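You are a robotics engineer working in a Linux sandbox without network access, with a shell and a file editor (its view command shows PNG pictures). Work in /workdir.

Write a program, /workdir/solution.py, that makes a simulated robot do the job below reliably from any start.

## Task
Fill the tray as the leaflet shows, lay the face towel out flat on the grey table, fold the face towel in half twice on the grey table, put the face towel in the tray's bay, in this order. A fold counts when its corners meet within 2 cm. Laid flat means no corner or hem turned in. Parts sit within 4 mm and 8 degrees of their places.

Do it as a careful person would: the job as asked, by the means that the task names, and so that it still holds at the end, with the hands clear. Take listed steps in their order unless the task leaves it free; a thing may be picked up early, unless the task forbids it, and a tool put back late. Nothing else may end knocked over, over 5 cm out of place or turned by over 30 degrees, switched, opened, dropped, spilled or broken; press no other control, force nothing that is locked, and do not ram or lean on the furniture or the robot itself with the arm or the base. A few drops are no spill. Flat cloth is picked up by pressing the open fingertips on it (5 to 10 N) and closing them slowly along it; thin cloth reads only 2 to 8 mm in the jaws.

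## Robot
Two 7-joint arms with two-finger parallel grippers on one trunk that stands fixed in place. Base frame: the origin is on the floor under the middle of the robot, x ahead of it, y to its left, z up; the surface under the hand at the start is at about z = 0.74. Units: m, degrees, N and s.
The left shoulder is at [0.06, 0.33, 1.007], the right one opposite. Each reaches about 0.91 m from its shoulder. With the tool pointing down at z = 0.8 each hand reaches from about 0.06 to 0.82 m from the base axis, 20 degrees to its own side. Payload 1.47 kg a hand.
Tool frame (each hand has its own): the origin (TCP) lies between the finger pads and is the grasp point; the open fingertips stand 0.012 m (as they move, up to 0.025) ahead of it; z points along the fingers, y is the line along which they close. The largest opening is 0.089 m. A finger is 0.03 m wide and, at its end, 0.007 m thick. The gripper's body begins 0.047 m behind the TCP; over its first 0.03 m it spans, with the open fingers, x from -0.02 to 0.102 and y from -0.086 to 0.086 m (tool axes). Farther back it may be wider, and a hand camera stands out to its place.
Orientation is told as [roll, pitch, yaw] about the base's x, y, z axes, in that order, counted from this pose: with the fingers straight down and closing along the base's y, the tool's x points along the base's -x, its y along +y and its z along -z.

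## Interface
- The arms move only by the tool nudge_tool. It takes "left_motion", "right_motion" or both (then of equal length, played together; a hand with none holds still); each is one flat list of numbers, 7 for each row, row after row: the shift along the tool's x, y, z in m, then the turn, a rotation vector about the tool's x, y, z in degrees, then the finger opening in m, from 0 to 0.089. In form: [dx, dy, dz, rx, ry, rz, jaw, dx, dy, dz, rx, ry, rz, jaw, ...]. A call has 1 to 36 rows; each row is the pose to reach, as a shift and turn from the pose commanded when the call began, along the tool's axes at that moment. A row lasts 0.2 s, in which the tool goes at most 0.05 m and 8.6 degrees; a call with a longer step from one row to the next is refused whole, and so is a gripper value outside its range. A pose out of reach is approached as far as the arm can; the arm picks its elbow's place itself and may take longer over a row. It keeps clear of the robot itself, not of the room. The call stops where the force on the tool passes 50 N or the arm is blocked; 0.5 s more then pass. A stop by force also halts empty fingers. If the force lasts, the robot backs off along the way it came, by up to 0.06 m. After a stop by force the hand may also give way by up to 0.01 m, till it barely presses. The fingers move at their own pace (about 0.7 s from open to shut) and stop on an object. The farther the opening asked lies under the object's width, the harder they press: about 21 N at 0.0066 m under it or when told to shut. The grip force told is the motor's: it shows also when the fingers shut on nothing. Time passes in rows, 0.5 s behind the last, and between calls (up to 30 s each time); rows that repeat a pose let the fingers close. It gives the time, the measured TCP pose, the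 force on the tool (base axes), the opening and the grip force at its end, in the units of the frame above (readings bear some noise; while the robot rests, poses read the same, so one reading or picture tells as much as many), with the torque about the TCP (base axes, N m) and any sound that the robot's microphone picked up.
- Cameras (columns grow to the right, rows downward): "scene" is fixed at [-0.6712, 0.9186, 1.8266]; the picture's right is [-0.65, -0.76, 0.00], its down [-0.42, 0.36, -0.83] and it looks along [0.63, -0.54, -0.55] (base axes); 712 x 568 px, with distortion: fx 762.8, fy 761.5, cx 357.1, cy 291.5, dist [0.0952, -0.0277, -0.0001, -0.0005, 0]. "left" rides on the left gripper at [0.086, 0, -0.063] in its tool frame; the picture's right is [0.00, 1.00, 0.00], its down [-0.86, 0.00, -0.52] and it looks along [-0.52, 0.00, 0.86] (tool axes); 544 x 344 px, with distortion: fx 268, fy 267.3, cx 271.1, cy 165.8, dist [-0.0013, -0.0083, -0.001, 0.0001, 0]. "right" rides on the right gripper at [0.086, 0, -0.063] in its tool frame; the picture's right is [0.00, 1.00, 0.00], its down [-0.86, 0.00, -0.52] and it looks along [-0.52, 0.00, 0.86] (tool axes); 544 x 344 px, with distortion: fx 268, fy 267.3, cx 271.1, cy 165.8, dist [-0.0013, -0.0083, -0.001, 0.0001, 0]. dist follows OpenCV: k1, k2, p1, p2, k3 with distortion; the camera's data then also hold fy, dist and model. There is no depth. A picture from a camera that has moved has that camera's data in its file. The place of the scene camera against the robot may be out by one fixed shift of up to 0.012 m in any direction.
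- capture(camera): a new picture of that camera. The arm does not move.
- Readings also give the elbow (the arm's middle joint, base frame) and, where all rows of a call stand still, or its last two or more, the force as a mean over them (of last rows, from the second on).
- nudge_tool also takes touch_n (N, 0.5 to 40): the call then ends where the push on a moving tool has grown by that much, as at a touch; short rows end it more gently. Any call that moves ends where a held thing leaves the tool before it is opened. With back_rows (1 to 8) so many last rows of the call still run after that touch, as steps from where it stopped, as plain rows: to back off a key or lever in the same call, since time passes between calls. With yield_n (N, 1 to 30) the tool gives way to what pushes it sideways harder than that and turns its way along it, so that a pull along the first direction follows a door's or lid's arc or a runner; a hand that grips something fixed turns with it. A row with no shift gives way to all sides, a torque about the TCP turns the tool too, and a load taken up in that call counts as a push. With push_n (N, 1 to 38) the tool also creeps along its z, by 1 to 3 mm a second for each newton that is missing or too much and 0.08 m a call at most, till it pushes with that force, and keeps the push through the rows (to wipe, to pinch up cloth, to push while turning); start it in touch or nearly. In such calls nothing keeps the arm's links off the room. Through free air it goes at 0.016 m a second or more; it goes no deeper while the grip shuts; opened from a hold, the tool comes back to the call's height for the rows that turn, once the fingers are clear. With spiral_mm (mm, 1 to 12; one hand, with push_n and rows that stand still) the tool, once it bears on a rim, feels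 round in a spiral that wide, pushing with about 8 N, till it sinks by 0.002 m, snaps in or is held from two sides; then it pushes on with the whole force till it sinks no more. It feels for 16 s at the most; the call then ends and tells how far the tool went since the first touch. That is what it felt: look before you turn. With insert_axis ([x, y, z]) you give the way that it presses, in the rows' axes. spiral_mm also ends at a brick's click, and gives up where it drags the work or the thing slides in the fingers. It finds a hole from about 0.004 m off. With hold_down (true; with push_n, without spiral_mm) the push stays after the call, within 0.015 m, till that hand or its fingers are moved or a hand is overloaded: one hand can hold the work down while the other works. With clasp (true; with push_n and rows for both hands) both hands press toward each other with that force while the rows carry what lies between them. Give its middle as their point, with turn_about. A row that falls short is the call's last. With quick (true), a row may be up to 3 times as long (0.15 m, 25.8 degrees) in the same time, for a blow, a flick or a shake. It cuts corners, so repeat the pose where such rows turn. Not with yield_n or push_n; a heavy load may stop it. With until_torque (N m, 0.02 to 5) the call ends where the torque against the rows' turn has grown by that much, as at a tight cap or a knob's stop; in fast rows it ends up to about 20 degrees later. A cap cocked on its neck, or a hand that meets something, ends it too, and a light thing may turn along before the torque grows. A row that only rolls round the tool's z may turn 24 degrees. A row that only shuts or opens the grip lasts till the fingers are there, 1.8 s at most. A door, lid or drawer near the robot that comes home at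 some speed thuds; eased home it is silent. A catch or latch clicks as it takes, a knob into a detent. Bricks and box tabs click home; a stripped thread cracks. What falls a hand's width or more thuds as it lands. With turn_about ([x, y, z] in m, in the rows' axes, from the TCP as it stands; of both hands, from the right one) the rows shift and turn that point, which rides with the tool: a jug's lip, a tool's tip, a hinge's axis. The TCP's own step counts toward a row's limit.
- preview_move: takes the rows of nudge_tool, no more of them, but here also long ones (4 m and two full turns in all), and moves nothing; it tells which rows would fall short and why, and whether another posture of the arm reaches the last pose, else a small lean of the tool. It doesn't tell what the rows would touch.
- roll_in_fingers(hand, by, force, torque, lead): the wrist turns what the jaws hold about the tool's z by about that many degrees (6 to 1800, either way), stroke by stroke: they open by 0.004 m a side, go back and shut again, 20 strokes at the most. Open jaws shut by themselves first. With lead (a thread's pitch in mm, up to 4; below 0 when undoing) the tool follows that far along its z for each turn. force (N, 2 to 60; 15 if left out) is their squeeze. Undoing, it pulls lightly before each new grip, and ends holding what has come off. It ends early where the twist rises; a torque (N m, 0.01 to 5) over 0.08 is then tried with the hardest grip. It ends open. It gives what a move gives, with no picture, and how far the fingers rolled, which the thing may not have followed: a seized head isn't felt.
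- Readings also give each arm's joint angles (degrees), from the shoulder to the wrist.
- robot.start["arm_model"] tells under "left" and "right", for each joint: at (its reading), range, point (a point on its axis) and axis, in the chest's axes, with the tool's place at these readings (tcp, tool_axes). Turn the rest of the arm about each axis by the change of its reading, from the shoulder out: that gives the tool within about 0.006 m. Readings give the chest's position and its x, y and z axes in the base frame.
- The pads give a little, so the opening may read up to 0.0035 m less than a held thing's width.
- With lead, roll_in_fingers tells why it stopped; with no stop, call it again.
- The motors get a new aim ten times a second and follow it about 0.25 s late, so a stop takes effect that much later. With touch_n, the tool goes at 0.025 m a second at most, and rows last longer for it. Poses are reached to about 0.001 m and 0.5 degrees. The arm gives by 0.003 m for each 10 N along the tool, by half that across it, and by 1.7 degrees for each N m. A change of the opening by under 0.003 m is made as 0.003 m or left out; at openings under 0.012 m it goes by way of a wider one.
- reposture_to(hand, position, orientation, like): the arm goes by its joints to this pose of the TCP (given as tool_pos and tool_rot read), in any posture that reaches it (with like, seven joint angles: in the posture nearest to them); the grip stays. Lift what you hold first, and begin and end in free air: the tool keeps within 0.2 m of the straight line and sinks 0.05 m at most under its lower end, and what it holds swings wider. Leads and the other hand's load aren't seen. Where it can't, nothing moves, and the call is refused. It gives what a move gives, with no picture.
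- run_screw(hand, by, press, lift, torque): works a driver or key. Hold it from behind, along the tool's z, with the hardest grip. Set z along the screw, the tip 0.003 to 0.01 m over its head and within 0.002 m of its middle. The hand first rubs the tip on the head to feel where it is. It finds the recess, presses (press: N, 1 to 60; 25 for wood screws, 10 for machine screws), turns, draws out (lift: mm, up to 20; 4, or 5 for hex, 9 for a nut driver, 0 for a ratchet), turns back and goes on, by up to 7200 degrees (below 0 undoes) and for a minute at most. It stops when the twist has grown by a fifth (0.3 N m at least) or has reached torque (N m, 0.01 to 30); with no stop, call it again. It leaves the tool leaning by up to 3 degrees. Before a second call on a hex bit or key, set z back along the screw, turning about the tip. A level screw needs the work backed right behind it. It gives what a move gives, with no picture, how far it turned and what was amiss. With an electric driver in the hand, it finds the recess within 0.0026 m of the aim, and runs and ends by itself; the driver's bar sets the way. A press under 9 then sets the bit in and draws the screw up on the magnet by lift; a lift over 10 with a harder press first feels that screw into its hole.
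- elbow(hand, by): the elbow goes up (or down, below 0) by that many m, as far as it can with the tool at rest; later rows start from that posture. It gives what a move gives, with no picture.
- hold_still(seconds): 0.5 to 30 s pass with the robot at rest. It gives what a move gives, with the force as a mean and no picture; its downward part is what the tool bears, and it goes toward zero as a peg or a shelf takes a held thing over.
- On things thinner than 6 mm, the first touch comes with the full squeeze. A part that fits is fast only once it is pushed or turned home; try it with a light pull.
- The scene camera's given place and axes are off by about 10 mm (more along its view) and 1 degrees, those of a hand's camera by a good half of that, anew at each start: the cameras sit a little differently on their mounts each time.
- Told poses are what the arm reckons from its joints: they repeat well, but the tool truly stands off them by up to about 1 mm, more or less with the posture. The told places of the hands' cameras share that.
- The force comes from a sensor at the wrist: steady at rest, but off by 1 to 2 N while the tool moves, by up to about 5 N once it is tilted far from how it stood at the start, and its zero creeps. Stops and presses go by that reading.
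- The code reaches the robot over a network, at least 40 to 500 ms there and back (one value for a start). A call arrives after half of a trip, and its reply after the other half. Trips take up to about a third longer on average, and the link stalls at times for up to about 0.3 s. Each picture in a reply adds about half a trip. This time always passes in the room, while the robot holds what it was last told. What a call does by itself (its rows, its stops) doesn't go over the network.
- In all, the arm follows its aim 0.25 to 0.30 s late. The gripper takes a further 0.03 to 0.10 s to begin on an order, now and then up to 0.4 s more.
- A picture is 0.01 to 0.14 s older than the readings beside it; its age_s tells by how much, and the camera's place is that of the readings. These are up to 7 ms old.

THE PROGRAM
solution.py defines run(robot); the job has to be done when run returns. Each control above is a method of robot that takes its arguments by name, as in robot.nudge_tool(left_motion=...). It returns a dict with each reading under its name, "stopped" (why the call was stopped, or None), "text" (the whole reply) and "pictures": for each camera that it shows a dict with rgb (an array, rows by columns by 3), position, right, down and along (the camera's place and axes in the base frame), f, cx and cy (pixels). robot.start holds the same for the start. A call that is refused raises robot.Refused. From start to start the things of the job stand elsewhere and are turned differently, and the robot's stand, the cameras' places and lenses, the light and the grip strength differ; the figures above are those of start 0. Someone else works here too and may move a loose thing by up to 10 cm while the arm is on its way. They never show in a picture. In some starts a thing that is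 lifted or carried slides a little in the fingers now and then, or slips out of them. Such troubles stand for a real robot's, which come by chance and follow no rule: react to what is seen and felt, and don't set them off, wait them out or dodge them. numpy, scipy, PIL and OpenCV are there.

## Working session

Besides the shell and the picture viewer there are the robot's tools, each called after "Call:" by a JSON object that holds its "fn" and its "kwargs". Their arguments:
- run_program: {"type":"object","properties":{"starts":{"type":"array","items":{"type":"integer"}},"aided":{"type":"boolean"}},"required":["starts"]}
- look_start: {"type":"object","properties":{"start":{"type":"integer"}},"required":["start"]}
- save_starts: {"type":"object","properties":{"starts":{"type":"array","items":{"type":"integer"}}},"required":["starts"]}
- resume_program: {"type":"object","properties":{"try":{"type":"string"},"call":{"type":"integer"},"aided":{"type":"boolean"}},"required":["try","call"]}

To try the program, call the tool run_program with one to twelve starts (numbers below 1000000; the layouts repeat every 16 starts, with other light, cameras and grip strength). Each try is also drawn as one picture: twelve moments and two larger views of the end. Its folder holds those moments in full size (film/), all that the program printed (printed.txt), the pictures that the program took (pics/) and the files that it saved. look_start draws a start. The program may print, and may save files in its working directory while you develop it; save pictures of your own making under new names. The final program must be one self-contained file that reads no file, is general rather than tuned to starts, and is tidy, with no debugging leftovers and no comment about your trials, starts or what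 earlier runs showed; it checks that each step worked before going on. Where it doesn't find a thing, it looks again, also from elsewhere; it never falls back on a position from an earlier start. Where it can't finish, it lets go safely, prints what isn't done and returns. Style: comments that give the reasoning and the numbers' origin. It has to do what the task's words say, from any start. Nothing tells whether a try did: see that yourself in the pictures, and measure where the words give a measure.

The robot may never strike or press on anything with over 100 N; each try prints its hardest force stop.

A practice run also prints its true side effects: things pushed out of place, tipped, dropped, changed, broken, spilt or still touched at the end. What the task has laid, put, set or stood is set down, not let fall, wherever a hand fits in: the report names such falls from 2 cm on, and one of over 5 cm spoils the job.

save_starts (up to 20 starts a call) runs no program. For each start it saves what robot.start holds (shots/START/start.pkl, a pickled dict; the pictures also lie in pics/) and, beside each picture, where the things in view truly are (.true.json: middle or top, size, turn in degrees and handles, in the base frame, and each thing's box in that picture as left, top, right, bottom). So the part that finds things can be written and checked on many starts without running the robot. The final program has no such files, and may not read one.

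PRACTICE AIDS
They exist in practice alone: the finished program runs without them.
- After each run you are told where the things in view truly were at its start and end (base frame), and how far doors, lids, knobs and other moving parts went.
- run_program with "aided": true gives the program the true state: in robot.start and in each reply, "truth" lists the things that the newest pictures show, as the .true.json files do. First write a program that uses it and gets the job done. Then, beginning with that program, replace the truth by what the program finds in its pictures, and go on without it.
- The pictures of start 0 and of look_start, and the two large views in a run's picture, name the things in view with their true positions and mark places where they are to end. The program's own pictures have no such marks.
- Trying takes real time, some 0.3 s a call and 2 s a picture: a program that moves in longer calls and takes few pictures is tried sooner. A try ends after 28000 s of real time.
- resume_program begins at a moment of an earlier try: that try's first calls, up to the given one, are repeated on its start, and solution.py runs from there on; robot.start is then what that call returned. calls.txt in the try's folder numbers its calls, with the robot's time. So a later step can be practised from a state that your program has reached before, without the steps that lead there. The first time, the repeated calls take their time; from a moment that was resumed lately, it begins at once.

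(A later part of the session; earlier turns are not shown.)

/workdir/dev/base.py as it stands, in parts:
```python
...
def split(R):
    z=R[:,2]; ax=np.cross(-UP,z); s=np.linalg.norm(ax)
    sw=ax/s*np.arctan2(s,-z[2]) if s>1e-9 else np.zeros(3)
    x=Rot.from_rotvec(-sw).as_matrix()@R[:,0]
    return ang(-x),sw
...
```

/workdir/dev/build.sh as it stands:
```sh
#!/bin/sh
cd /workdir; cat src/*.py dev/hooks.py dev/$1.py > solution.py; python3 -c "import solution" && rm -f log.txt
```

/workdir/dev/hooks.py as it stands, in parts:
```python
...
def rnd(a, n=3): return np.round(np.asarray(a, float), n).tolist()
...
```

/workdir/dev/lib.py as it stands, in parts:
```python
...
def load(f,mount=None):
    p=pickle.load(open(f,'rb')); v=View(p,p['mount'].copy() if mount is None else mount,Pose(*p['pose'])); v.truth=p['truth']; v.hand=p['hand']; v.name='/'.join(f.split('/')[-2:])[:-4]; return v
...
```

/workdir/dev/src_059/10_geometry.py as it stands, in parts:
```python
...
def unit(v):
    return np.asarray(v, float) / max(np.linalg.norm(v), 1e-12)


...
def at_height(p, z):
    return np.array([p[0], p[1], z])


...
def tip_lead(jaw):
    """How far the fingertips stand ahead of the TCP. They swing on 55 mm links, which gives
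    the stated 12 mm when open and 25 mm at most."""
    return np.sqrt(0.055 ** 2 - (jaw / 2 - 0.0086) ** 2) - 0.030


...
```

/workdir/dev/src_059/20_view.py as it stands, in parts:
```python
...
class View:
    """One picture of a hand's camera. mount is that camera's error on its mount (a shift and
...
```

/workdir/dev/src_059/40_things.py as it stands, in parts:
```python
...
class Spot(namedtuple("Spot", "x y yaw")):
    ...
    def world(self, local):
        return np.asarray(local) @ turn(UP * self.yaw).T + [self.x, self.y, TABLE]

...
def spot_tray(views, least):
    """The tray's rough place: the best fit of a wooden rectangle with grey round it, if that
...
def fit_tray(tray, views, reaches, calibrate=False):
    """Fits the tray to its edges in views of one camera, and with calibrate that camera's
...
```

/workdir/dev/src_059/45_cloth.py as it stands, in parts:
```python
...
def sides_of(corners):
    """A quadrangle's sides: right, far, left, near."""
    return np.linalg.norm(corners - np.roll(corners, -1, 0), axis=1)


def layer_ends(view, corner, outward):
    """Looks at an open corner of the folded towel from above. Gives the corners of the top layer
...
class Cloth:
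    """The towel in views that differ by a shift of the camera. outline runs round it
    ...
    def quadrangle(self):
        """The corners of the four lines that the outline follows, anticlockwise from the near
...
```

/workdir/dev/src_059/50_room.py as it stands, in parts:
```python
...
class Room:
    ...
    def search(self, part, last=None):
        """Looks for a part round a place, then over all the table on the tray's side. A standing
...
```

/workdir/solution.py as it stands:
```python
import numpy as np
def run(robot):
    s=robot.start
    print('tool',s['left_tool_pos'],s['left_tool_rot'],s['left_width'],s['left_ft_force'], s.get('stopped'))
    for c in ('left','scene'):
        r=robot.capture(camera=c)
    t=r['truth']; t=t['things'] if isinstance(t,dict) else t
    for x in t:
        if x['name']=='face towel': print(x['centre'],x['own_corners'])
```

Call:
{"fn": "resume_program", "kwargs": {"try": "059_start1667", "call": 208, "aided": true}}

```text
start 1667: the program ran to its end; ended at 425 s after 2 calls; force stops 0; side effects: gt towel is still touched; picture: runs/063_start1667/film.png
truly, at the start (base frame, m): small soap dish middle [0.587, -0.301, 0.751], turned -178.0 degrees; bath foam bottle middle [0.421, -0.366, 0.782], turned -103.0 degrees; lip balm stick middle [0.506, -0.355, 0.771], turned -40.0 degrees; body oil bottle middle [0.549, -0.449, 0.776], turned -22.0 degrees; foot soak jar middle [0.459, -0.302, 0.766], turned -82.0 degrees; round guest soap middle [0.642, -0.393, 0.751], turned 115.0 degrees; face towel middle [0.582, 0.253, 0.758], its own corners [[0.542, 0.292, 0.743], [0.472, 0.217, 0.743], [0.719, 0.157, 0.743], [0.587, 0.359, 0.747]], 43% lying open; grey table top [0.67, 0.109,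 0.74], turned 90.0 degrees; tray's bay top [0.461, -0.116, 0.746], turned 90.0 degrees; guest tray middle [0.495, -0.116, 0.751], turned -90.0 degrees
truly, at the end (base frame, m): bath foam bottle middle [0.604, -0.088, 0.788], turned -14.0 degrees; body oil bottle middle [0.604, -0.163, 0.782], turned 78.0 degrees; foot soak jar middle [0.605, -0.208, 0.772], turned -73.0 degrees; face towel middle [0.451, -0.118, 0.762], its own corners [[0.525, -0.071, 0.749], [0.519, -0.063, 0.751], [0.518, -0.047, 0.751], [0.526, -0.049, 0.765]], 23% lying open; tray's bay top [0.462, -0.117, 0.746], turned 90.0 degrees; guest tray middle [0.496, -0.117, 0.751], turned -90.0 degrees; leaflet middle [0.858, 0.014, 0.873], turned -85.0 degrees
tool [0.4562, -0.1521, 0.7893] [0.1, 0.4, -179.8] 0.0109 [-0.1, -1.4, 2.8] None
[0.451, -0.118, 0.762] [[0.525, -0.071, 0.749], [0.519, -0.063, 0.751], [0.518, -0.047, 0.751], [0.526, -0.049, 0.765]]
```

Call:
{"fn": "resume_program", "kwargs": {"try": "059_start1667", "call": 209, "aided": true}}

```text
start 1667: the program ran to its end; ended at 427 s after 2 calls; force stops 0; side effects: gt towel is still touched; picture: runs/064_start1667/film.png
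truly, at the start (base frame, m): small soap dish middle [0.587, -0.301, 0.751], turned -178.0 degrees; bath foam bottle middle [0.421, -0.366, 0.782], turned -103.0 degrees; lip balm stick middle [0.506, -0.355, 0.771], turned -40.0 degrees; body oil bottle middle [0.549, -0.449, 0.776], turned -22.0 degrees; foot soak jar middle [0.459, -0.302, 0.766], turned -82.0 degrees; round guest soap middle [0.642, -0.393, 0.751], turned 115.0 degrees; face towel middle [0.582, 0.253, 0.758], its own corners [[0.542, 0.292, 0.743], [0.472, 0.217, 0.743], [0.719, 0.157, 0.743], [0.587, 0.359, 0.747]], 43% lying open; grey table top [0.67, 0.109, 0.74], turned 90.0 degrees; tray's bay top [0.461, -0.116, 0.746], turned 90.0 degrees; guest tray middle [0.495, -0.116, 0.751], turned -90.0 degrees
truly, at the end (base frame, m): bath foam bottle middle [0.604, -0.088, 0.788], turned -14.0 degrees; body oil bottle middle [0.604, -0.163, 0.782], turned 78.0 degrees; foot soak jar middle [0.605, -0.208, 0.772], turned -73.0 degrees; face towel middle [0.45, -0.124, 0.759], its own corners [[0.524, -0.071, 0.749], [0.518, -0.063, 0.751], [0.517, -0.047, 0.751], [0.525, -0.049, 0.764]], 27% lying open; tray's bay top [0.462, -0.117, 0.746], turned 90.0 degrees; guest tray middle [0.496, -0.117, 0.751], turned -90.0 degrees; leaflet middle [0.858, 0.014, 0.873], turned -85.0 degrees
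tool [0.4562, -0.1739, 0.7852] [0.0, -0.1, -179.8] 0.0552 [-0.1, 0.2, 1.1] None
[0.45, -0.124, 0.759] [[0.524, -0.071, 0.749], [0.518, -0.063, 0.751], [0.517, -0.047, 0.751], [0.525, -0.049, 0.764]]
```

```bash
cd /workdir && sed -n 80,140p dev/hooks.py; grep -A14 'end2' runs/058_start1456/log.txt | cut -c1-220 | tail -30; ls runs | sed 's/_.*//' | uniq -c | tail -32 | tr '\n' ' '
```

```text
    if n==1: log(tag,'R',mm(nr-fr),'L',mm(nl-fl))
    else:
        S=[fl,nl,nr,fr] if not P.get('M') else [nl,fl,fr,nr]; R=turn(UP*DEV.get('spin',0)); log(tag,*sum([['L%d'%(k+1),mm((S[k]-S[0])@R)] for k in (1,2,3)],[]),'max %d'%(1e3*max(span(p-q) for p in S for q in S)))
REC=[]
def rec(**k):
    C=true_corners(); k.update(start=START,n=DEV['n'],P=dict(P),spin=DEV.get('spin',0),true=None if C is None or 'order' not in DEV else C[DEV['order']],order=DEV.get('order')); REC.append(k); pickle.dump(REC,open('rec.pkl','wb'))
_look=Spreader.look
def look(self,*a):
    if self.arms.now['t']>P.get('cap',640) and 'CAP' in globals(): raise Unfinished('time cap')
    return _look(self,*a)
Spreader.look=look
def devlayers(n,floor): layers('FOLD1' if n==2 else 'STOW' if floor else 'FOLD2',1 if n==2 else 2)
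def devcorner(v,c,out,met,n,floor,k,miss):
    DEV['cn']=DEV.get('cn',0)+1; C=true_corners()
    g=plan_grid(c[:2]-[.07,.05],c[:2]+[.03,.05],.0005,c[2])[::-1,::-1]
    im=np.nan_to_num(v.at(v.masked(v.rgb.mean(2)),g)); m=np.median(im[100:,60:140]); im=np.clip((im/m-.55)*330,0,255).astype(np.uint8); im=cv2.cvtColor(im,cv2.COLOR_GRAY2BGR)
    px=lambda p:(int((g[0,0,1]-p[1])/.0005),int((g[0,0,0]-p[0])/.0005)); txt=''
    if C is not None and 'order' in DEV:
        T=C[DEV['order']]; TP=v.on_plane(v.project(T),c[2]); ks=(2,3,0,1) if n==4 else (2,3) if k==2 else (1,0)
        for j,col in zip(ks,((255,0,0),(0,255,0),(0,255,255),(0,0,255))): cv2.circle(im,px(TP[j]),2,col,-1)
        S=T[list(ks)]; txt='true %.0f top err %s stack err %s'%(1e3*max(span(p-q) for p in S for q in S),rnd(out@(met[-2]-S[-1])*1e3,0),rnd(((met[-1]-S)@out.T).min(0)*1e3,0))
    cv2.circle(im,px(met[-2]),5,(0,0,255),1); cv2.circle(im,px(met[-1]),5,(255,255,0),1)
    for p in met[:-2]: cv2.drawMarker(im,px(p),(255,0,255),cv2.MARKER_CROSS,6)
    cv2.putText(im,'%d %s %.0f'%(START,'F1' if n==2 else 'bay' if floor else 'F2',miss*1e3),(2,195),0,.45,(255,0,255),1); cv2.imwrite('corner%02d.png'%DEV['cn'],im)
    log('  CORNER','F1' if n==2 else 'bay' if floor else 'F2',k,'miss %.0f'%(miss*1e3),txt)
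    rec(stage='corner',layers=n,floor=floor,k=k,met=list(met),out=out,corner=c)

Arms.force=lambda self,hand: np.array(self.now.get(hand + "_mean force", self.now[hand + "_ft_force"]))
[236 507s]   end2 L2 [-5, 4, 4] L3 [-5, 7, 21] L4 [-7, -32, 33] max 39
[244 518s] LOOK 8 share 0.28 ('open', 0.28, 'sides', [0.007, 0.006, 0.019, 0.015])
[244 518s] FOLD2 L2 [-3, 4, 4] L3 [-1, 9, 9] L4 [1, -2, 19] max 11
[244 518s]   VERDICT sides [154.0, 164.0, 154.0, 154.0] stray 6
[246 520s]   CORNER F2 2 miss 14 true 11 top err [-1.0, 0.0] stack err [0.0, 2.0]
[252 535s]   pinch left end 0.0124 w 0.0097 corner2 [66.0, 109.0, 10.0]
[252 535s]   pinched L2 [-3, 4, 4] L3 [-2, 9, 9] L4 [1, -3, 18] max 12
[262 560s] LOOK 9 share 0.27 ('open', 0.27, 'sides', [0.007, 0.007, 0.02, 0.014])
[262 560s] STOW L2 [-2, 4, 5] L3 [0, 9, 10] L4 [3, -1, 20] max 10
[262 560s]   VERDICT sides [152.0, 158.0, 158.0, 153.0] stray 6
[264 563s]   CORNER bay 2 miss 13 true 10 top err [-0.0, 0.0] stack err [1.0, 3.0]
[269 573s] track 66 [-0.11, -0.83, 0.05]
[269 573s] check [('soap dish', [-0.9, 0.6], np.float64(1.0)), ('soap', [-0.7, 0.4], np.float64(1.0)), ('foot soak jar', [-0.3, -1.0], np.float64(0.65625)), ('lip balm', [-1.6, -0.6], np.float64(1.0)), ('body oil', [-0.6
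      1 033       1 034       1 035       1 036       1 037       1 038       1 039      12 040       1 041       1 042       1 043      12 044       1 045       1 046       1 047       1 048       1 049       1 050       1 051      12 052      12 053       1 054       8 055       8 056       6 057      12 058      12 059       1 060       1 061       1 062       1 063       1 064 
```

```bash
cd /workdir && ls runs/06[0-4]_start1667/pics; python3 - <<'EOF'
import cv2,numpy as np,glob
rows=[]
L=[cv2.imread(sorted(glob.glob('runs/%03d_start1667/pics/*left.png'%n))[-1]) for n in (60,61,62,63,64)]
L.append(np.zeros_like(L[0]))
cv2.imwrite('tmp/a.png',np.vstack([np.hstack(L[:3]),np.hstack(L[3:])]))
EOF
```

```text
runs/060_start1667/pics:
244_left.json
244_left.png
245_scene.json
245_scene.png

runs/061_start1667/pics:
246_left.json
246_left.png
247_scene.json
247_scene.png

runs/062_start1667/pics:
247_left.json
247_left.png
248_scene.json
248_scene.png

runs/063_start1667/pics:
248_left.json
248_left.png
249_scene.json
249_scene.png

runs/064_start1667/pics:
249_left.json
249_left.png
250_scene.json
250_scene.png
```

View /workdir/tmp/a.png

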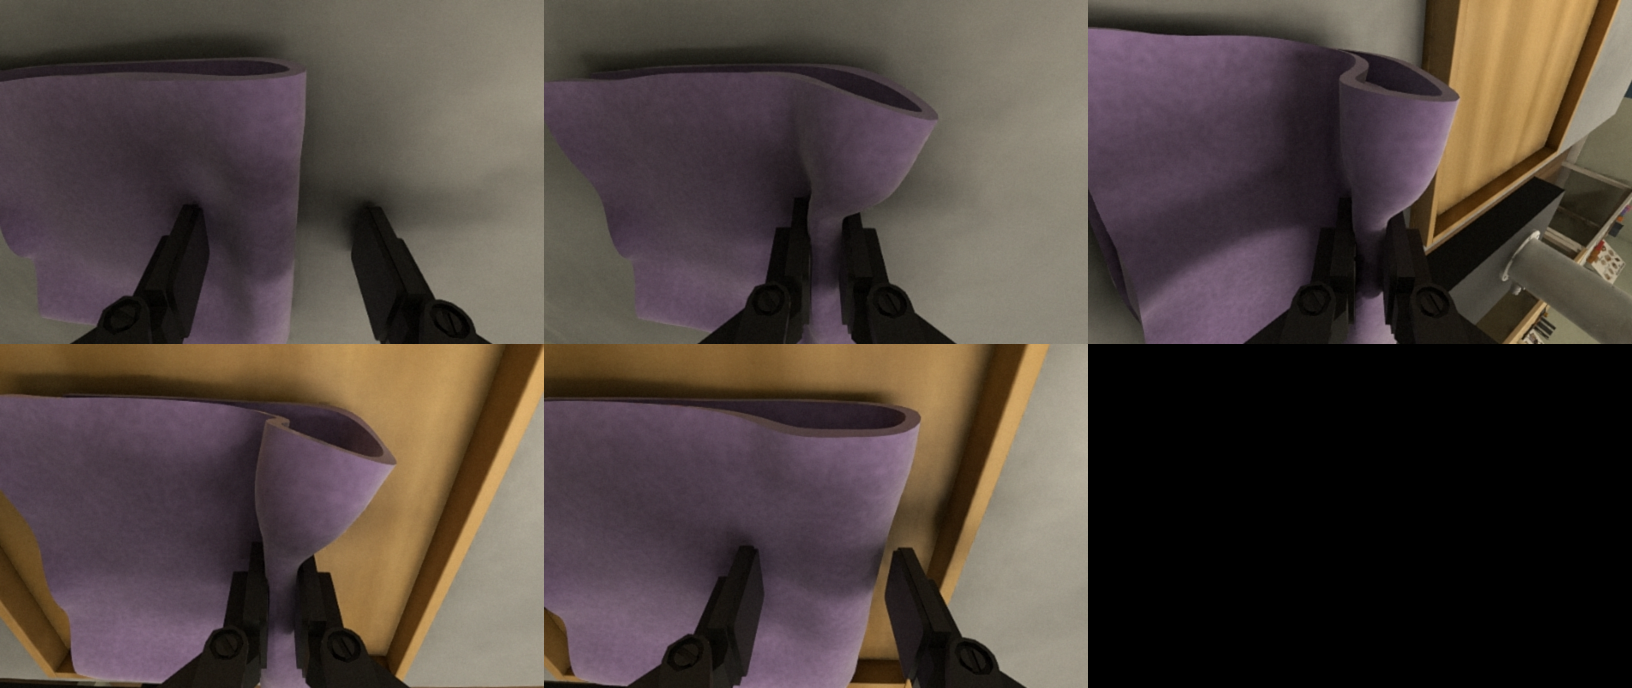

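```bash
cd /workdir && cat > tmp/s1.py <<'EOF'
import glob,re,ast,pickle,numpy as np
rows=[]
for d in sorted(glob.glob('runs/05[2-8]_start*')+glob.glob('runs/04[4]_start*')):
    try: L=open(d+'/log.txt').read(); R=pickle.load(open(d+'/rec.pkl','rb'))
    except Exception: continue
    m=re.search(r'tray (\[.*?\]) edge',L)
    if not m: continue
    tray=ast.literal_eval(m[1]); q2=None
    for r in R:
        if r['stage']==2: q2=r
        if r['stage']==3 and q2 is not None and r['true'] is not None and r['quad'] is not None:
            def off(x): nr,fr,fl,nl=x['true']; return np.array([nl-fl,nr-fl,fr-fl])[:,:2]*1e3
            a,b=off(q2),off(r); mid=q2['quad'].mean(0)
            w=re.findall(r'\[(\d+) \d+s\]   pinch left end (\S+) w (\S+)',L); w=[x for x in w if q2['n']<int(x[0])<r['n']]
            s=lambda q:np.linalg.norm(q-np.roll(q,-1,0),axis=1)*1e3
            yaw=np.degrees(np.arctan2(*(q2['quad'][1]-q2['quad'][0])[1::-1]))
            T=r['true']; mx=max(np.hypot(*(p-q)[:2]) for p in T for q in T)*1e3
            rows.append((d[5:],mid[0]-tray[0],mid[1]-tray[1],yaw,float(w[-1][1])*1e3,float(w[-1][2])*1e3,a[2],b[2]-a[2],b[1]-a[1],s(q2['quad']),s(r['quad']),mx))
rows.sort(key=lambda r:r[7][1])
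for r in rows: print('%-14s u %5.3f v %5.3f yaw %3.0f end %4.1f w %4.1f L4 %s dL4 %s dL3 %s far %3.0f->%3.0f near %3.0f->%3.0f max %2.0f'%(*r[:6],*[np.round(x).astype(int) for x in r[6:9]],r[9][1],r[10][1],r[9][3],r[10][3],r[11]))
EOF
python3 tmp/s1.py
```

```text
044_start705   u 0.117 v 0.453 yaw   5 end 10.4 w 12.8 L4 [-9 -8] dL4 [  8 -10] dL3 [18 -9] far 158->156 near 152->154 max 18
053_start1096  u 0.070 v 0.409 yaw  -3 end 10.3 w 17.6 L4 [-4 -1] dL4 [ 6 -7] dL3 [ 6 -7] far 161->157 near 150->154 max 14
053_start1165  u 0.083 v 0.422 yaw  -1 end 10.5 w 16.8 L4 [-2  1] dL4 [ 2 -7] dL3 [ 2 -6] far 160->156 near 150->156 max 11
058_start1490  u 0.095 v 0.414 yaw  -2 end 11.4 w  9.6 L4 [-3  1] dL4 [ 5 -5] dL3 [ 3 -3] far 163->159 near 154->156 max 10
058_start1524  u 0.125 v 0.488 yaw  -5 end 13.1 w  9.5 L4 [ 0 -1] dL4 [ 5 -5] dL3 [ 1 -2] far 161->160 near 152->152 max 15
044_start692   u 0.118 v 0.496 yaw   2 end 11.1 w 12.1 L4 [-9 -8] dL4 [ 0 -5] dL3 [ 3 -5] far 160->156 near 155->152 max 25
053_start1096  u 0.079 v 0.414 yaw  -4 end 12.2 w 10.0 L4 [-1  1] dL4 [ 1 -4] dL3 [-1 -1] far 162->159 near 151->153 max 12
058_start1541  u 0.117 v 0.465 yaw  -4 end 11.0 w  9.7 L4 [ 0 -2] dL4 [ 1 -4] dL3 [ 1 -1] far 159->156 near 150->151 max 11
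058_start1626  u 0.080 v 0.561 yaw  -0 end 11.4 w 15.7 L4 [-3 -2] dL4 [ 4 -4] dL3 [ 2 -5] far 157->152 near 149->149 max 14
052_start869   u 0.077 v 0.553 yaw  -5 end 10.6 w 10.8 L4 [ 3 -3] dL4 [ 7 -4] dL3 [ 3 -2] far 158->156 near 154->155 max 22
044_start671   u 0.108 v 0.467 yaw  -1 end 10.8 w 11.5 L4 [ -5 -11] dL4 [ 0 -3] dL3 [ 1 -4] far 162->158 near 149->150 max 17
053_start1165  u 0.077 v 0.436 yaw  -3 end 11.6 w  9.6 L4 [-2  1] dL4 [ 4 -3] dL3 [-1  1] far 164->168 near 153->155 max 16
053_start1182  u 0.094 v 0.468 yaw  -7 end 13.7 w  9.6 L4 [-7  2] dL4 [ 5 -3] dL3 [ 2 -3] far 163->161 near 150->156 max 11
058_start1609  u 0.087 v 0.415 yaw  -2 end 10.9 w 10.0 L4 [ 0 -3] dL4 [ 4 -3] dL3 [ 3 -2] far 159->157 near 153->154 max 10
044_start725   u 0.063 v 0.589 yaw  -2 end 11.1 w  9.7 L4 [ 4 -8] dL4 [ 3 -2] dL3 [ 4 -4] far 161->158 near 150->152 max 12
052_start834   u 0.076 v 0.416 yaw  -2 end 13.2 w  9.2 L4 [ 3 -3] dL4 [ 3 -2] dL3 [1 1] far 158->157 near 154->157 max 15
052_start957   u 0.117 v 0.459 yaw  -5 end 10.6 w 10.7 L4 [6 0] dL4 [ 4 -2] dL3 [0 0] far 161->157 near 155->157 max 20
053_start1042  u 0.074 v 0.404 yaw  -4 end 10.7 w 16.7 L4 [ 0 -4] dL4 [ 3 -2] dL3 [ 3 -4] far 163->158 near 151->155 max  9
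053_start1096  u 0.073 v 0.435 yaw  -0 end 13.1 w 10.0 L4 [-6  0] dL4 [ 2 -2] dL3 [1 1] far 161->161 near 152->151 max 13
053_start1130  u 0.113 v 0.517 yaw  -4 end 10.5 w 10.9 L4 [-4  2] dL4 [ 5 -2] dL3 [1 1] far 163->161 near 154->156 max 14
053_start1130  u 0.071 v 0.562 yaw  -3 end 10.6 w 12.4 L4 [-3 -6] dL4 [ 6 -2] dL3 [ 3 -2] far 160->158 near 152->154 max 12
053_start1182  u 0.065 v 0.573 yaw  -1 end 11.3 w 12.8 L4 [-3 -1] dL4 [ 6 -2] dL3 [ 3 -1] far 161->160 near 150->151 max 12
053_start1165  u 0.085 v 0.416 yaw  -3 end 12.3 w 10.0 L4 [-1  0] dL4 [ 1 -1] dL3 [ 1 -1] far 163->159 near 151->153 max 10
052_start834   u 0.110 v 0.461 yaw  -7 end 12.6 w  9.7 L4 [  7 -11] dL4 [ 5 -1] dL3 [1 2] far 160->157 near 153->156 max 35
058_start1558  u 0.086 v 0.434 yaw  -2 end 12.0 w  9.1 L4 [-4  0] dL4 [ 1 -1] dL3 [-1  0] far 162->159 near 154->152 max 10
044_start638   u 0.081 v 0.570 yaw  -4 end 11.6 w 11.0 L4 [-1  6] dL4 [ 0 -1] dL3 [-4  1] far 156->155 near 156->152 max  9
053_start1199  u 0.113 v 0.452 yaw   1 end 12.5 w  9.2 L4 [-10   3] dL4 [5 0] dL3 [4 0] far 163->160 near 152->154 max 11
052_start851   u 0.105 v 0.472 yaw  -4 end 12.9 w  9.6 L4 [ 7 -1] dL4 [0 0] dL3 [-1  2] far 158->156 near 156->151 max 24
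052_start974   u 0.074 v 0.566 yaw  -6 end 11.9 w 12.8 L4 [9 5] dL4 [6 0] dL3 [3 2] far 164->158 near 138->160 max 24
058_start1575  u 0.084 v 0.428 yaw   1 end 10.5 w 10.8 L4 [-1  0] dL4 [4 0] dL3 [3 2] far 162->164 near 151->150 max 15
052_start940   u 0.102 v 0.475 yaw   4 end 11.9 w  9.9 L4 [13 -2] dL4 [-4  1] dL3 [0 1] far 160->156 near 154->152 max 10
044_start743   u 0.112 v 0.450 yaw  -3 end 11.9 w  9.3 L4 [ 0 -6] dL4 [2 1] dL3 [-1  1] far 159->155 near 151->152 max  9
058_start1456  u 0.117 v 0.570 yaw  -0 end 12.4 w  9.7 L4 [ 1 -2] dL4 [2 1] dL3 [1 0] far 164->158 near 154->153 max 10
044_start646   u 0.090 v 0.400 yaw  -8 end 13.5 w 10.8 L4 [  1 -22] dL4 [12  1] dL3 [5 1] far 156->158 near 148->153 max 25
044_start780   u 0.073 v 0.548 yaw  -6 end 10.5 w 14.1 L4 [-1 -7] dL4 [4 2] dL3 [5 3] far 157->158 near 152->152 max  9
053_start1078  u 0.071 v 0.461 yaw   5 end 12.3 w 10.8 L4 [-3  2] dL4 [6 2] dL3 [ 8 -4] far 152->147 near 152->149 max  9
058_start1473  u 0.121 v 0.430 yaw  -3 end 12.6 w  9.6 L4 [-6  0] dL4 [4 2] dL3 [-1  3] far 163->164 near 153->155 max 14
053_start1042  u 0.071 v 0.450 yaw   0 end 12.0 w 10.1 L4 [ 3 -5] dL4 [0 2] dL3 [ 2 -1] far 161->159 near 153->148 max 10
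052_start851   u 0.077 v 0.454 yaw   1 end 11.5 w  9.6 L4 [11 -1] dL4 [-5  3] dL3 [-1  0] far 161->157 near 153->153 max 13
053_start1025  u 0.123 v 0.469 yaw  -1 end 11.8 w  9.6 L4 [-2  1] dL4 [-4  3] dL3 [1 1] far 161->161 near 154->155 max 15
044_start761   u 0.098 v 0.426 yaw  -7 end 12.2 w  9.7 L4 [ 10 -12] dL4 [3 3] dL3 [1 6] far 154->157 near 154->152 max 19
044_start794   u 0.070 v 0.542 yaw  -8 end 12.7 w  9.7 L4 [-4 -6] dL4 [7 4] dL3 [3 3] far 162->161 near 152->154 max 11
058_start1644  u 0.075 v 0.457 yaw   4 end 11.4 w 15.1 L4 [-6 -1] dL4 [0 4] dL3 [2 1] far 160->157 near 150->148 max  9
044_start780   u 0.073 v 0.602 yaw  -5 end 11.6 w 10.5 L4 [ 2 -7] dL4 [1 5] dL3 [0 1] far 157->155 near 152->148 max  8
053_start1113  u 0.083 v 0.425 yaw  -4 end 12.7 w 12.0 L4 [-1  2] dL4 [4 5] dL3 [4 2] far 163->164 near 149->154 max 19
053_start1148  u 0.084 v 0.591 yaw  -9 end 13.8 w 10.0 L4 [ 4 -1] dL4 [-3  5] dL3 [-1  1] far 161->161 near 152->150 max 13
044_start743   u 0.107 v 0.467 yaw  -3 end 12.2 w 11.2 L4 [  3 -25] dL4 [4 6] dL3 [3 1] far 160->155 near 151->149 max 20
052_start903   u 0.112 v 0.444 yaw  -6 end 14.2 w  9.6 L4 [ -6 -10] dL4 [6 6] dL3 [3 1] far 163->159 near 153->155 max 16
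053_start1060  u 0.105 v 0.495 yaw  -0 end 13.2 w 10.0 L4 [ 3 -5] dL4 [-4  7] dL3 [0 4] far 161->159 near 150->153 max 12
052_start886   u 0.075 v 0.415 yaw  -6 end 11.6 w 10.5 L4 [-2 -9] dL4 [5 8] dL3 [ 4 -2] far 157->154 near 154->155 max 10
052_start991   u 0.111 v 0.483 yaw  -2 end 10.3 w 10.4 L4 [10 -6] dL4 [0 8] dL3 [2 4] far 160->150 near 144->156 max 14
058_start1507  u 0.090 v 0.438 yaw  -3 end 12.7 w 11.9 L4 [-4 -3] dL4 [-3  8] dL3 [-1  3] far 162->160 near 150->148 max 15
044_start692   u 0.102 v 0.535 yaw  -3 end 10.7 w 12.4 L4 [-12 -18] dL4 [1 8] dL3 [-3  1] far 162->159 near 151->144 max 19
058_start1592  u 0.111 v 0.492 yaw   2 end 11.6 w 10.8 L4 [-5 -5] dL4 [-1  9] dL3 [7 0] far 156->154 near 153->147 max  7
052_start817   u 0.113 v 0.483 yaw  -1 end 11.2 w 12.1 L4 [7 4] dL4 [-1 11] dL3 [1 8] far 159->157 near 155->159 max 19
052_start923   u 0.121 v 0.426 yaw  -6 end 11.5 w 12.4 L4 [5 8] dL4 [-2 11] dL3 [1 9] far 158->162 near 158->162 max 23
044_start674   u 0.069 v 0.422 yaw  -6 end 12.7 w  9.2 L4 [-69 -83] dL4 [63 87] dL3 [1 4] far 159->158 near 152->152 max  9
```

```bash
cd /workdir && cat > tmp/s2.py <<'EOF'
import sys; sys.path[:0]=['/workdir/dev']
import glob,re,ast,pickle,numpy as np
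rows=[]
for d in sorted(glob.glob('runs/05[3-8]_start*')):
    try: R=pickle.load(open(d+'/rec.pkl','rb'))
    except Exception: continue
    q=None; prev=None
    for r in R:
        if r['stage'] in (2,3): q=r
        if r['stage']=='corner' and r['layers']==4 and r['true'] is not None:
            nr,fr,fl,nl=r['true']; out=r['out']; o=out[0]  # along far side, toward the left
            top,stack=r['met'][-2:]; Q=q['quad']
            t=lambda p:(p-fl)@o*1e3
            row=(d[5:],q['stage'],t(nl),t(nr),t(fr),(top-Q[1])@o*1e3,(stack-Q[1])@o*1e3,(fr-top)@o*1e3,((fr+fl)/2-Q[1])@o*1e3,((nr+nl)/2-Q[1])@o*1e3)
            rows.append(row)
for st in (2,3):
    A=np.array([r[2:] for r in rows if r[1]==st]); N=[r[0] for r in rows if r[1]==st]
    print('stage',st,len(A),'outer half length',A[:,6].mean().round(1),A[:,6].std().round(1),'inner',A[:,7].mean().round(1),A[:,7].std().round(1))
    if st==3:
        for n,a in sorted(zip(N,A),key=lambda t:t[1][2]): print('%-14s L2 %4.0f L3 %4.0f L4 %4.0f | toplen %5.1f stacklen %5.1f toperr %4.1f outer %5.1f inner %5.1f'%(n,*a))
EOF
python3 tmp/s2.py
```

```text
stage 2 43 outer half length -1.7 3.5 inner -3.2 5.6
stage 3 30 outer half length -1.1 3.1 inner -2.2 4.1
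058_start1507  L2   -3 L3   -8 L4   -7 | toplen  -2.0 stacklen   2.3 toperr  1.6 outer   3.0 inner   0.8
053_start1025  L2   -4 L3   -7 L4   -6 | toplen  -8.2 stacklen  -4.8 toperr  1.7 outer  -3.5 inner  -6.1
058_start1644  L2   -3 L3   -3 L4   -6 | toplen  -4.8 stacklen  -3.2 toperr -0.5 outer  -2.2 inner  -2.4
058_start1592  L2   -2 L3   -0 L4   -6 | toplen  -5.3 stacklen  -1.3 toperr -1.4 outer  -4.0 inner  -2.2
053_start1199  L2   -6 L3    4 L4   -5 | toplen  -3.7 stacklen   7.1 toperr  1.7 outer   0.5 inner   2.2
053_start1096  L2    0 L3    1 L4   -4 | toplen  -0.4 stacklen   3.5 toperr  0.6 outer   2.2 inner   4.6
058_start1558  L2   -4 L3   -2 L4   -3 | toplen  -2.6 stacklen  -0.7 toperr  0.2 outer  -0.8 inner  -2.0
053_start1182  L2   -2 L3   -1 L4   -2 | toplen  -1.9 stacklen   2.0 toperr  1.7 outer   0.8 inner   0.6
058_start1473  L2    2 L3    0 L4   -2 | toplen  -0.1 stacklen   3.5 toperr  1.2 outer   2.0 inner   4.2
053_start1060  L2    2 L3   -6 L4   -1 | toplen  -6.5 stacklen  -5.0 toperr  1.4 outer  -4.5 inner  -5.9
053_start1096  L2    0 L3   -3 L4   -0 | toplen  -1.1 stacklen  -0.6 toperr  0.7 outer  -0.4 inner  -1.6
053_start1165  L2    0 L3    0 L4   -0 | toplen  -2.9 stacklen  -1.4 toperr -0.3 outer  -3.1 inner  -3.0
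053_start1165  L2    1 L3   -1 L4    0 | toplen  -2.8 stacklen  -1.3 toperr -1.0 outer  -3.9 inner  -4.3
058_start1626  L2   -4 L3  -10 L4    1 | toplen   1.4 stacklen   2.8 toperr -0.2 outer   0.9 inner  -6.4
058_start1541  L2    1 L3    1 L4    1 | toplen   3.8 stacklen   5.2 toperr -1.5 outer   1.8 inner   2.3
053_start1130  L2   -3 L3   -3 L4    1 | toplen  -2.8 stacklen  -6.5 toperr  0.6 outer  -2.7 inner  -6.3
053_start1148  L2    4 L3   -2 L4    1 | toplen  -4.2 stacklen  -2.5 toperr -0.9 outer  -5.7 inner  -5.1
053_start1165  L2    1 L3   -0 L4    2 | toplen   5.1 stacklen   5.1 toperr  0.7 outer   4.9 inner   4.3
058_start1490  L2   -0 L3   -1 L4    2 | toplen  -2.8 stacklen  -0.9 toperr  1.0 outer  -2.8 inner  -4.4
053_start1096  L2   -1 L3   -4 L4    3 | toplen  -0.7 stacklen  -1.9 toperr  0.9 outer  -1.1 inner  -5.2
053_start1078  L2   -6 L3   -3 L4    3 | toplen  -7.9 stacklen  -5.9 toperr  1.1 outer  -8.1 inner -14.1
053_start1042  L2    1 L3    0 L4    3 | toplen   1.5 stacklen   3.3 toperr  1.6 outer   1.7 inner   1.0
053_start1113  L2    2 L3    5 L4    3 | toplen   1.2 stacklen   3.6 toperr -2.2 outer  -2.4 inner  -0.5
053_start1130  L2   -4 L3   -1 L4    3 | toplen  -2.6 stacklen  -3.1 toperr  1.5 outer  -2.5 inner  -6.5
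058_start1456  L2   -2 L3    0 L4    3 | toplen   0.4 stacklen   1.5 toperr  0.3 outer  -0.8 inner  -3.3
058_start1575  L2   -0 L3    1 L4    3 | toplen   5.0 stacklen   5.0 toperr  2.4 outer   5.9 inner   4.9
053_start1182  L2   -0 L3   -1 L4    3 | toplen  -0.1 stacklen   1.5 toperr  1.3 outer  -0.3 inner  -2.4
053_start1042  L2    3 L3    5 L4    3 | toplen  -1.7 stacklen   0.8 toperr  0.7 outer  -2.7 inner  -0.7
058_start1609  L2   -2 L3    5 L4    4 | toplen  -2.0 stacklen  -1.5 toperr  0.3 outer  -3.8 inner  -4.5
058_start1524  L2   -3 L3   -2 L4    5 | toplen   1.2 stacklen  -2.6 toperr  1.5 outer   0.3 inner  -4.6
```

```bash
cd /workdir && sed -i 's/o=out\[0\]/o=out[1]/' tmp/s2.py && python3 tmp/s2.py
```

```text
stage 2 43 outer half length 145.4 2.5 inner 153.3 2.6
stage 3 30 outer half length 144.1 1.9 inner 150.1 2.5
053_start1130  L2    1 L3    3 L4   -8 | toplen 137.4 stacklen 151.9 toperr  2.5 outer 143.9 inner 149.8
053_start1096  L2    1 L3    4 L4   -8 | toplen 137.0 stacklen 152.5 toperr  1.2 outer 142.1 inner 148.6
058_start1626  L2   -2 L3    2 L4   -6 | toplen 139.6 stacklen 146.6 toperr  1.1 outer 143.7 inner 146.7
053_start1165  L2    2 L3    5 L4   -6 | toplen 137.7 stacklen 150.8 toperr  1.0 outer 141.7 inner 148.2
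058_start1541  L2    1 L3    5 L4   -6 | toplen 137.9 stacklen 150.4 toperr  1.2 outer 142.0 inner 148.0
058_start1524  L2    2 L3    7 L4   -6 | toplen 140.5 stacklen 154.3 toperr  0.6 outer 144.0 inner 151.4
058_start1609  L2    1 L3    4 L4   -6 | toplen 136.4 stacklen 149.4 toperr  0.9 outer 140.2 inner 145.6
053_start1042  L2    3 L3    4 L4   -6 | toplen 138.7 stacklen 151.7 toperr  3.4 outer 144.8 inner 151.1
058_start1490  L2    2 L3    6 L4   -4 | toplen 139.5 stacklen 153.5 toperr  2.7 outer 144.1 inner 150.1
053_start1042  L2   -1 L3    7 L4   -3 | toplen 140.4 stacklen 153.5 toperr  2.8 outer 144.7 inner 149.2
053_start1096  L2    2 L3    9 L4   -3 | toplen 140.5 stacklen 154.0 toperr -0.2 outer 141.9 inner 148.9
053_start1182  L2   -0 L3    8 L4   -3 | toplen 143.1 stacklen 155.7 toperr  1.9 outer 146.4 inner 151.8
053_start1096  L2    1 L3   10 L4   -2 | toplen 139.8 stacklen 156.0 toperr  2.7 outer 143.5 inner 150.0
053_start1165  L2    1 L3   14 L4   -2 | toplen 143.4 stacklen 162.8 toperr  1.4 outer 145.8 inner 154.3
053_start1165  L2    5 L3    9 L4   -1 | toplen 139.8 stacklen 153.3 toperr  2.1 outer 142.4 inner 149.9
053_start1182  L2    2 L3   10 L4   -1 | toplen 143.8 stacklen 156.9 toperr  1.5 outer 145.7 inner 152.2
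058_start1558  L2    5 L3    9 L4   -1 | toplen 139.8 stacklen 154.3 toperr  3.4 outer 143.6 inner 151.2
058_start1456  L2    4 L3    9 L4   -1 | toplen 142.9 stacklen 155.4 toperr -0.3 outer 143.1 inner 150.0
053_start1130  L2    2 L3   13 L4   -0 | toplen 140.4 stacklen 156.3 toperr  2.8 outer 143.1 inner 150.8
058_start1575  L2   -0 L3   15 L4    0 | toplen 140.6 stacklen 158.5 toperr  2.9 outer 143.5 inner 150.9
053_start1060  L2    2 L3   11 L4    2 | toplen 144.3 stacklen 154.3 toperr  2.9 outer 146.3 inner 151.7
058_start1473  L2    3 L3   14 L4    2 | toplen 145.7 stacklen 159.8 toperr  2.5 outer 147.1 inner 154.7
053_start1199  L2    8 L3   10 L4    3 | toplen 143.1 stacklen 153.4 toperr  2.7 outer 144.4 inner 152.0
058_start1644  L2    7 L3    8 L4    3 | toplen 146.0 stacklen 152.0 toperr  1.8 outer 146.4 inner 152.4
053_start1025  L2    1 L3   13 L4    4 | toplen 145.3 stacklen 156.8 toperr  3.0 outer 146.3 inner 151.3
053_start1148  L2    4 L3   13 L4    4 | toplen 147.3 stacklen 157.8 toperr  0.8 outer 146.1 inner 152.6
053_start1078  L2    2 L3    2 L4    4 | toplen 141.4 stacklen 143.4 toperr  2.3 outer 141.6 inner 141.2
058_start1592  L2    3 L3    6 L4    5 | toplen 147.1 stacklen 150.6 toperr  2.8 outer 147.6 inner 149.9
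058_start1507  L2    2 L3   12 L4    5 | toplen 146.5 stacklen 154.6 toperr  2.1 outer 146.0 inner 150.5
053_start1113  L2    2 L3   18 L4    7 | toplen 144.6 stacklen 159.2 toperr  1.5 outer 142.5 inner 149.1
```

```bash
cd /workdir && cat dev/load.py; cat runs/059_start1667/pics/256_left.json; ls runs/059_start1667/pics/*.png | head -14
```

```text
import sys,glob,pickle,re,numpy as np
sys.path[:0]=['/workdir','/workdir/dev']
import solution as S
S.log=lambda *a:None
def views_at(d,n,count=3):
    fs=[f for f in sorted(glob.glob(d+'/p*_left.pkl')) if int(f.split('/p')[-1].split('_')[0])<=n][-count:]
    ps=[pickle.load(open(f,'rb')) for f in fs]
    return [S.View(p,p['mount'],S.Pose(*p['pose'])) for p in ps],(ps[-1]['truth'] or {}).get('face towel')
def looks(run):
    for d in sorted(glob.glob('/workdir/runs/%s_start*'%run)):
        for m in re.finditer(r'\[(\d+) \d+s\] LOOK (\d+) share (\S+)',open(d+'/log.txt').read()):
            yield d,int(m[1]),int(m[2]),float(m[3])
{"position": [0.5065, -0.0598, 0.921], "right": [-0.6598, -0.7514, -0.0028], "down": [-0.7514, 0.6598, -0.0039], "along": [0.0048, -0.0005, -1.0], "f": 268.0, "cx": 271.1, "cy": 165.8, "fy": 267.3, "dist": [-0.0013, -0.0083, -0.001, 0.0001, 0], "model": "radial", "age_s": 0.028}runs/059_start1667/pics/000_left.png
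runs/059_start1667/pics/000_right.png
runs/059_start1667/pics/000_scene.png
runs/059_start1667/pics/003_left.png
runs/059_start1667/pics/004_right.png
runs/059_start1667/pics/006_left.png
runs/059_start1667/pics/007_right.png
runs/059_start1667/pics/011_left.png
runs/059_start1667/pics/014_left.png
runs/059_start1667/pics/016_left.png
runs/059_start1667/pics/026_right.png
runs/059_start1667/pics/029_right.png
runs/059_start1667/pics/031_right.png
runs/059_start1667/pics/034_right.png
```

```bash
cd /workdir && sh dev/build.sh full && cat > dev/offl.py <<'EOF'
from load import *
import json,cv2,ast
def pic(f,mount):
    p=json.load(open(f[:-4]+'.json')); p['rgb']=cv2.imread(f)[...,::-1]
    r,d,a=(np.array(p[k]) for k in ('right','down','along'))
    A=S.Rotation.from_matrix(np.column_stack([-.855*d-.52*a,r,-.52*d+.855*a])).as_matrix()
    tcp=np.array(p['position'])-A@S.CAMERA_AT
    return S.View(p,mount,S.Pose(tcp+A[:,2]*S.tip_lead(S.OPEN),A,S.OPEN))
def files(d,h): return sorted(glob.glob(d+'/pics/*_%s.png'%h),key=lambda f:int(f.split('/')[-1].split('_')[0]))[1:]
def calib(d,h='left'):
    m=np.zeros(6); V=[pic(f,m) for f in files(d,h)[:5]]
    tray=S.spot_tray(V[-2:],.8); tray=S.fit_tray(tray,V,(25,10,6,3,3),True)[0]
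    return m,tray
EOF
cat > tmp/s3.py <<'EOF'
import sys; sys.path[:0]=['/workdir/dev']
from offl import *
T={1659:[[0.478,-0.047,0.749],[0.477,-0.045,0.771],[0.477,-0.037,0.763],[0.478,-0.045,0.755]],
1660:[[0.489,-0.209,0.767],[0.49,-0.197,0.76],[0.488,-0.199,0.754],[0.487,-0.201,0.749]],
1661:[[0.527,-0.097,0.754],[0.533,-0.099,0.749],[0.527,-0.095,0.766],[0.521,-0.088,0.759]],
1662:[[0.479,-0.095,0.751],[0.48,-0.099,0.773],[0.478,-0.092,0.765],[0.479,-0.096,0.758]],
1663:[[0.579,0.005,0.749],[0.576,0.004,0.77],[0.58,0.012,0.761],[0.579,0.006,0.755]],
1664:[[0.432,-0.05,0.75],[0.431,-0.052,0.772],[0.426,-0.041,0.76],[0.429,-0.048,0.755]],
1665:[[0.481,-0.052,0.749],[0.481,-0.05,0.755],[0.476,-0.04,0.76],[0.478,-0.047,0.771]],
1666:[[0.525,-0.14,0.749],[0.523,-0.142,0.766],[0.523,-0.133,0.761],[0.525,-0.139,0.755]],
1667:[[0.524,-0.071,0.749],[0.518,-0.063,0.751],[0.517,-0.047,0.7511],[0.526,-0.048,0.764]],
1668:[[0.483,-0.097,0.755],[0.484,-0.093,0.76],[0.482,-0.103,0.777],[0.483,-0.101,0.749]],
1669:[[0.479,-0.096,0.754],[0.483,-0.098,0.749],[0.483,-0.101,0.772],[0.479,-0.09,0.759]],
1670:[[0.626,0.002,0.767],[0.631,0.008,0.76],[0.63,0.003,0.754],[0.629,0.0,0.749]]}
out=[]
for s,C in T.items():
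    d='runs/059_start%d'%s; m,tray=calib(d); V=[pic(f,m) for f in files(d,'left')[-4:]]
    C=np.array(sorted(C,key=lambda c:c[2]))
    Q,stray=S.Cloth(V[:3],tray.world([S.BAY_U,0,0])).quadrangle()
    o=np.array([S.unit(Q[2]-Q[2+w]) for w in (1,-1)]); c=S.at_height(Q[2],S.TABLE+.006+3.6*S.LAYER)
    top,stack=S.layer_ends(V[3],c,o); out.append((s,C,Q,o,top,stack))
    print(s,S.rnd((C[1:]-C[0])@o[1]*1e3,0),'toplen %.1f stacklen %.1f'%((top-Q[1])@o[1]*1e3,(stack-Q[1])@o[1]*1e3),S.rnd(S.sides_of(Q)*1e3,0),'toperr',S.rnd((C[3]-top)@o.T*1e3,1))
pickle.dump(out,open('tmp/s3.pkl','wb'))
EOF
python3 tmp/s3.py
```

```text
1659 [2.0, 10.0, 2.0] toplen 146.1 stacklen 156.1 [153.0, 161.0, 152.0, 153.0] toperr [0.8, 2.9]
1660 [2.0, 4.0, -8.0] toplen 141.4 stacklen 155.0 [148.0, 159.0, 155.0, 153.0] toperr [-0.1, 2.4]
1661 [2.0, 11.0, 4.0] toplen 144.5 stacklen 153.4 [157.0, 157.0, 148.0, 156.0] toperr [0.9, 1.8]
1662 [-1.0, 3.0, -4.0] toplen 139.4 stacklen 149.0 [151.0, 155.0, 155.0, 152.0] toperr [1.2, 0.5]
1663 [1.0, 7.0, -1.0] toplen 142.6 stacklen 152.3 [151.0, 158.0, 152.0, 149.0] toperr [0.3, 0.9]
1664 [2.0, 9.0, -2.0] toplen 144.4 stacklen 155.9 [158.0, 160.0, 155.0, 154.0] toperr [3.6, 2.5]
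1665 [2.0, 12.0, 5.0] toplen 146.9 stacklen 155.4 [158.0, 159.0, 152.0, 152.0] toperr [3.1, 1.9]
1666 [1.0, 7.0, -2.0] toplen 141.7 stacklen 153.8 [154.0, 160.0, 153.0, 151.0] toperr [1.5, 2.3]
1667 [8.0, 24.0, 23.0] toplen 157.5 stacklen 160.0 [158.0, 162.0, 156.0, 157.0] toperr [0.3, 1.8]
1668 [4.0, 8.0, -2.0] toplen 143.3 stacklen 156.8 [154.0, 161.0, 155.0, 152.0] toperr [0.5, 1.7]
1669 [2.0, 8.0, -3.0] toplen 139.8 stacklen 152.3 [154.0, 158.0, 156.0, 154.0] toperr [-0.6, 1.1]
1670 [3.0, 8.0, 2.0] toplen 145.6 stacklen 152.7 [152.0, 158.0, 152.0, 152.0] toperr [-0.2, 1.1]
```

```bash
cd /workdir && cat > tmp/s4.py <<'EOF'
import glob,pickle,numpy as np
rows=[]
for d in sorted(glob.glob('runs/05[3-8]_start*')):
    try: R=pickle.load(open(d+'/rec.pkl','rb'))
    except Exception: continue
    for r in R:
        if r['stage'] in (2,3): q=r
        if r['stage']=='corner' and r['layers']==4 and r['true'] is not None:
            o=r['out']; ext=np.ptp(np.array(r['met'])@o.T,axis=0)*1e3; T=r['true']; text=np.ptp(T@o.T,axis=0)*1e3
            mx=max(np.hypot(*(p-q)[:2]) for p in T for q in T)*1e3
            if q['stage']==2: e2,t2=ext,text; continue
            top,stack=r['met']; over=(top-q['quad'][1])@o[1]-.143
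            e3=np.ptp(np.array([top,stack,top-o[1]*2*max(over,0)])@o.T,axis=0)*1e3
            rows.append((mx,d[5:],text,t2,e2,ext,e3))
for mx,d,text,t2,e2,ext,e3 in sorted(rows,key=lambda r:r[0]):
    print('%-14s true %2.0f %s | before true %s seen %s | seen %s -> old %2.0f +bottom %2.0f +x %2.0f'%(d,mx,*[np.round(x).astype(int) for x in (text,t2,e2,ext)],np.hypot(*ext),np.hypot(*e3),np.hypot(max(e3[0],e2[0]),e3[1])))
EOF
python3 tmp/s4.py
```

```text
058_start1592  true  7 [6 6] | before true [ 8 11] seen [ 8 13] | seen [4 4] -> old  5 +bottom 12 +x 14
058_start1644  true  9 [6 8] | before true [6 8] seen [5 9] | seen [2 6] -> old  6 +bottom 12 +x 13
053_start1042  true  9 [5 9] | before true [ 3 11] seen [ 7 16] | seen [ 3 13] -> old 13 +bottom 13 +x 15
053_start1078  true  9 [9 4] | before true [10  7] seen [12  5] | seen [2 2] -> old  3 +bottom  3 +x 12
053_start1165  true 10 [ 0 10] | before true [ 2 10] seen [ 4 15] | seen [ 1 14] -> old 14 +bottom 14 +x 14
058_start1558  true 10 [ 4 10] | before true [4 9] seen [ 4 13] | seen [ 2 15] -> old 15 +bottom 15 +x 15
058_start1609  true 10 [ 7 10] | before true [5 9] seen [ 6 13] | seen [ 1 13] -> old 13 +bottom 13 +x 14
053_start1042  true 10 [ 3 10] | before true [ 4 13] seen [ 3 15] | seen [ 2 13] -> old 13 +bottom 13 +x 13
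058_start1490  true 10 [ 3 10] | before true [4 9] seen [ 7 13] | seen [ 2 14] -> old 14 +bottom 14 +x 16
058_start1456  true 10 [ 5 10] | before true [ 4 11] seen [ 5 13] | seen [ 1 13] -> old 13 +bottom 13 +x 13
058_start1541  true 11 [ 1 11] | before true [1 8] seen [ 4 12] | seen [ 1 13] -> old 13 +bottom 13 +x 13
053_start1165  true 11 [ 2 11] | before true [ 4 11] seen [ 4 13] | seen [ 1 13] -> old 13 +bottom 13 +x 14
053_start1182  true 11 [ 2 11] | before true [ 7 13] seen [12 15] | seen [ 4 13] -> old 14 +bottom 15 +x 19
053_start1199  true 11 [10 10] | before true [11 10] seen [14 12] | seen [11 10] -> old 15 +bottom 15 +x 17
053_start1130  true 12 [ 7 11] | before true [ 6 11] seen [ 9 15] | seen [ 1 14] -> old 14 +bottom 14 +x 17
053_start1182  true 12 [ 4 11] | before true [ 3 10] seen [ 3 15] | seen [ 2 13] -> old 13 +bottom 13 +x 13
053_start1060  true 12 [ 8 11] | before true [ 8 12] seen [ 3 15] | seen [ 2 10] -> old 10 +bottom 13 +x 13
053_start1096  true 12 [ 3 12] | before true [ 2 10] seen [ 4 12] | seen [ 1 14] -> old 14 +bottom 14 +x 14
053_start1096  true 13 [ 5 12] | before true [6 9] seen [ 7 13] | seen [ 4 16] -> old 17 +bottom 17 +x 18
053_start1148  true 13 [ 6 13] | before true [ 6 12] seen [ 3 15] | seen [ 2 11] -> old 11 +bottom 19 +x 19
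058_start1626  true 14 [11  8] | before true [12  9] seen [ 8 11] | seen [1 7] -> old  7 +bottom  7 +x 11
053_start1130  true 14 [ 4 13] | before true [ 5 12] seen [ 6 14] | seen [ 4 16] -> old 16 +bottom 16 +x 17
058_start1473  true 14 [ 4 14] | before true [ 8 11] seen [ 7 15] | seen [ 4 14] -> old 15 +bottom 20 +x 21
053_start1096  true 14 [ 7 12] | before true [10 13] seen [ 6 18] | seen [ 1 15] -> old 15 +bottom 15 +x 16
053_start1025  true 15 [ 7 13] | before true [ 8 12] seen [ 8 14] | seen [ 3 11] -> old 12 +bottom 16 +x 18
058_start1524  true 15 [ 8 13] | before true [ 6 10] seen [ 9 13] | seen [ 4 14] -> old 14 +bottom 14 +x 17
058_start1507  true 15 [ 8 12] | before true [ 8 12] seen [5 6] | seen [4 8] -> old  9 +bottom 16 +x 16
058_start1575  true 15 [ 3 15] | before true [ 1 13] seen [ 3 17] | seen [ 0 18] -> old 18 +bottom 18 +x 18
053_start1165  true 16 [ 2 16] | before true [ 2 13] seen [ 4 18] | seen [ 0 19] -> old 19 +bottom 20 +x 21
053_start1113  true 19 [ 5 18] | before true [ 3 16] seen [ 5 18] | seen [ 2 15] -> old 15 +bottom 18 +x 19
```

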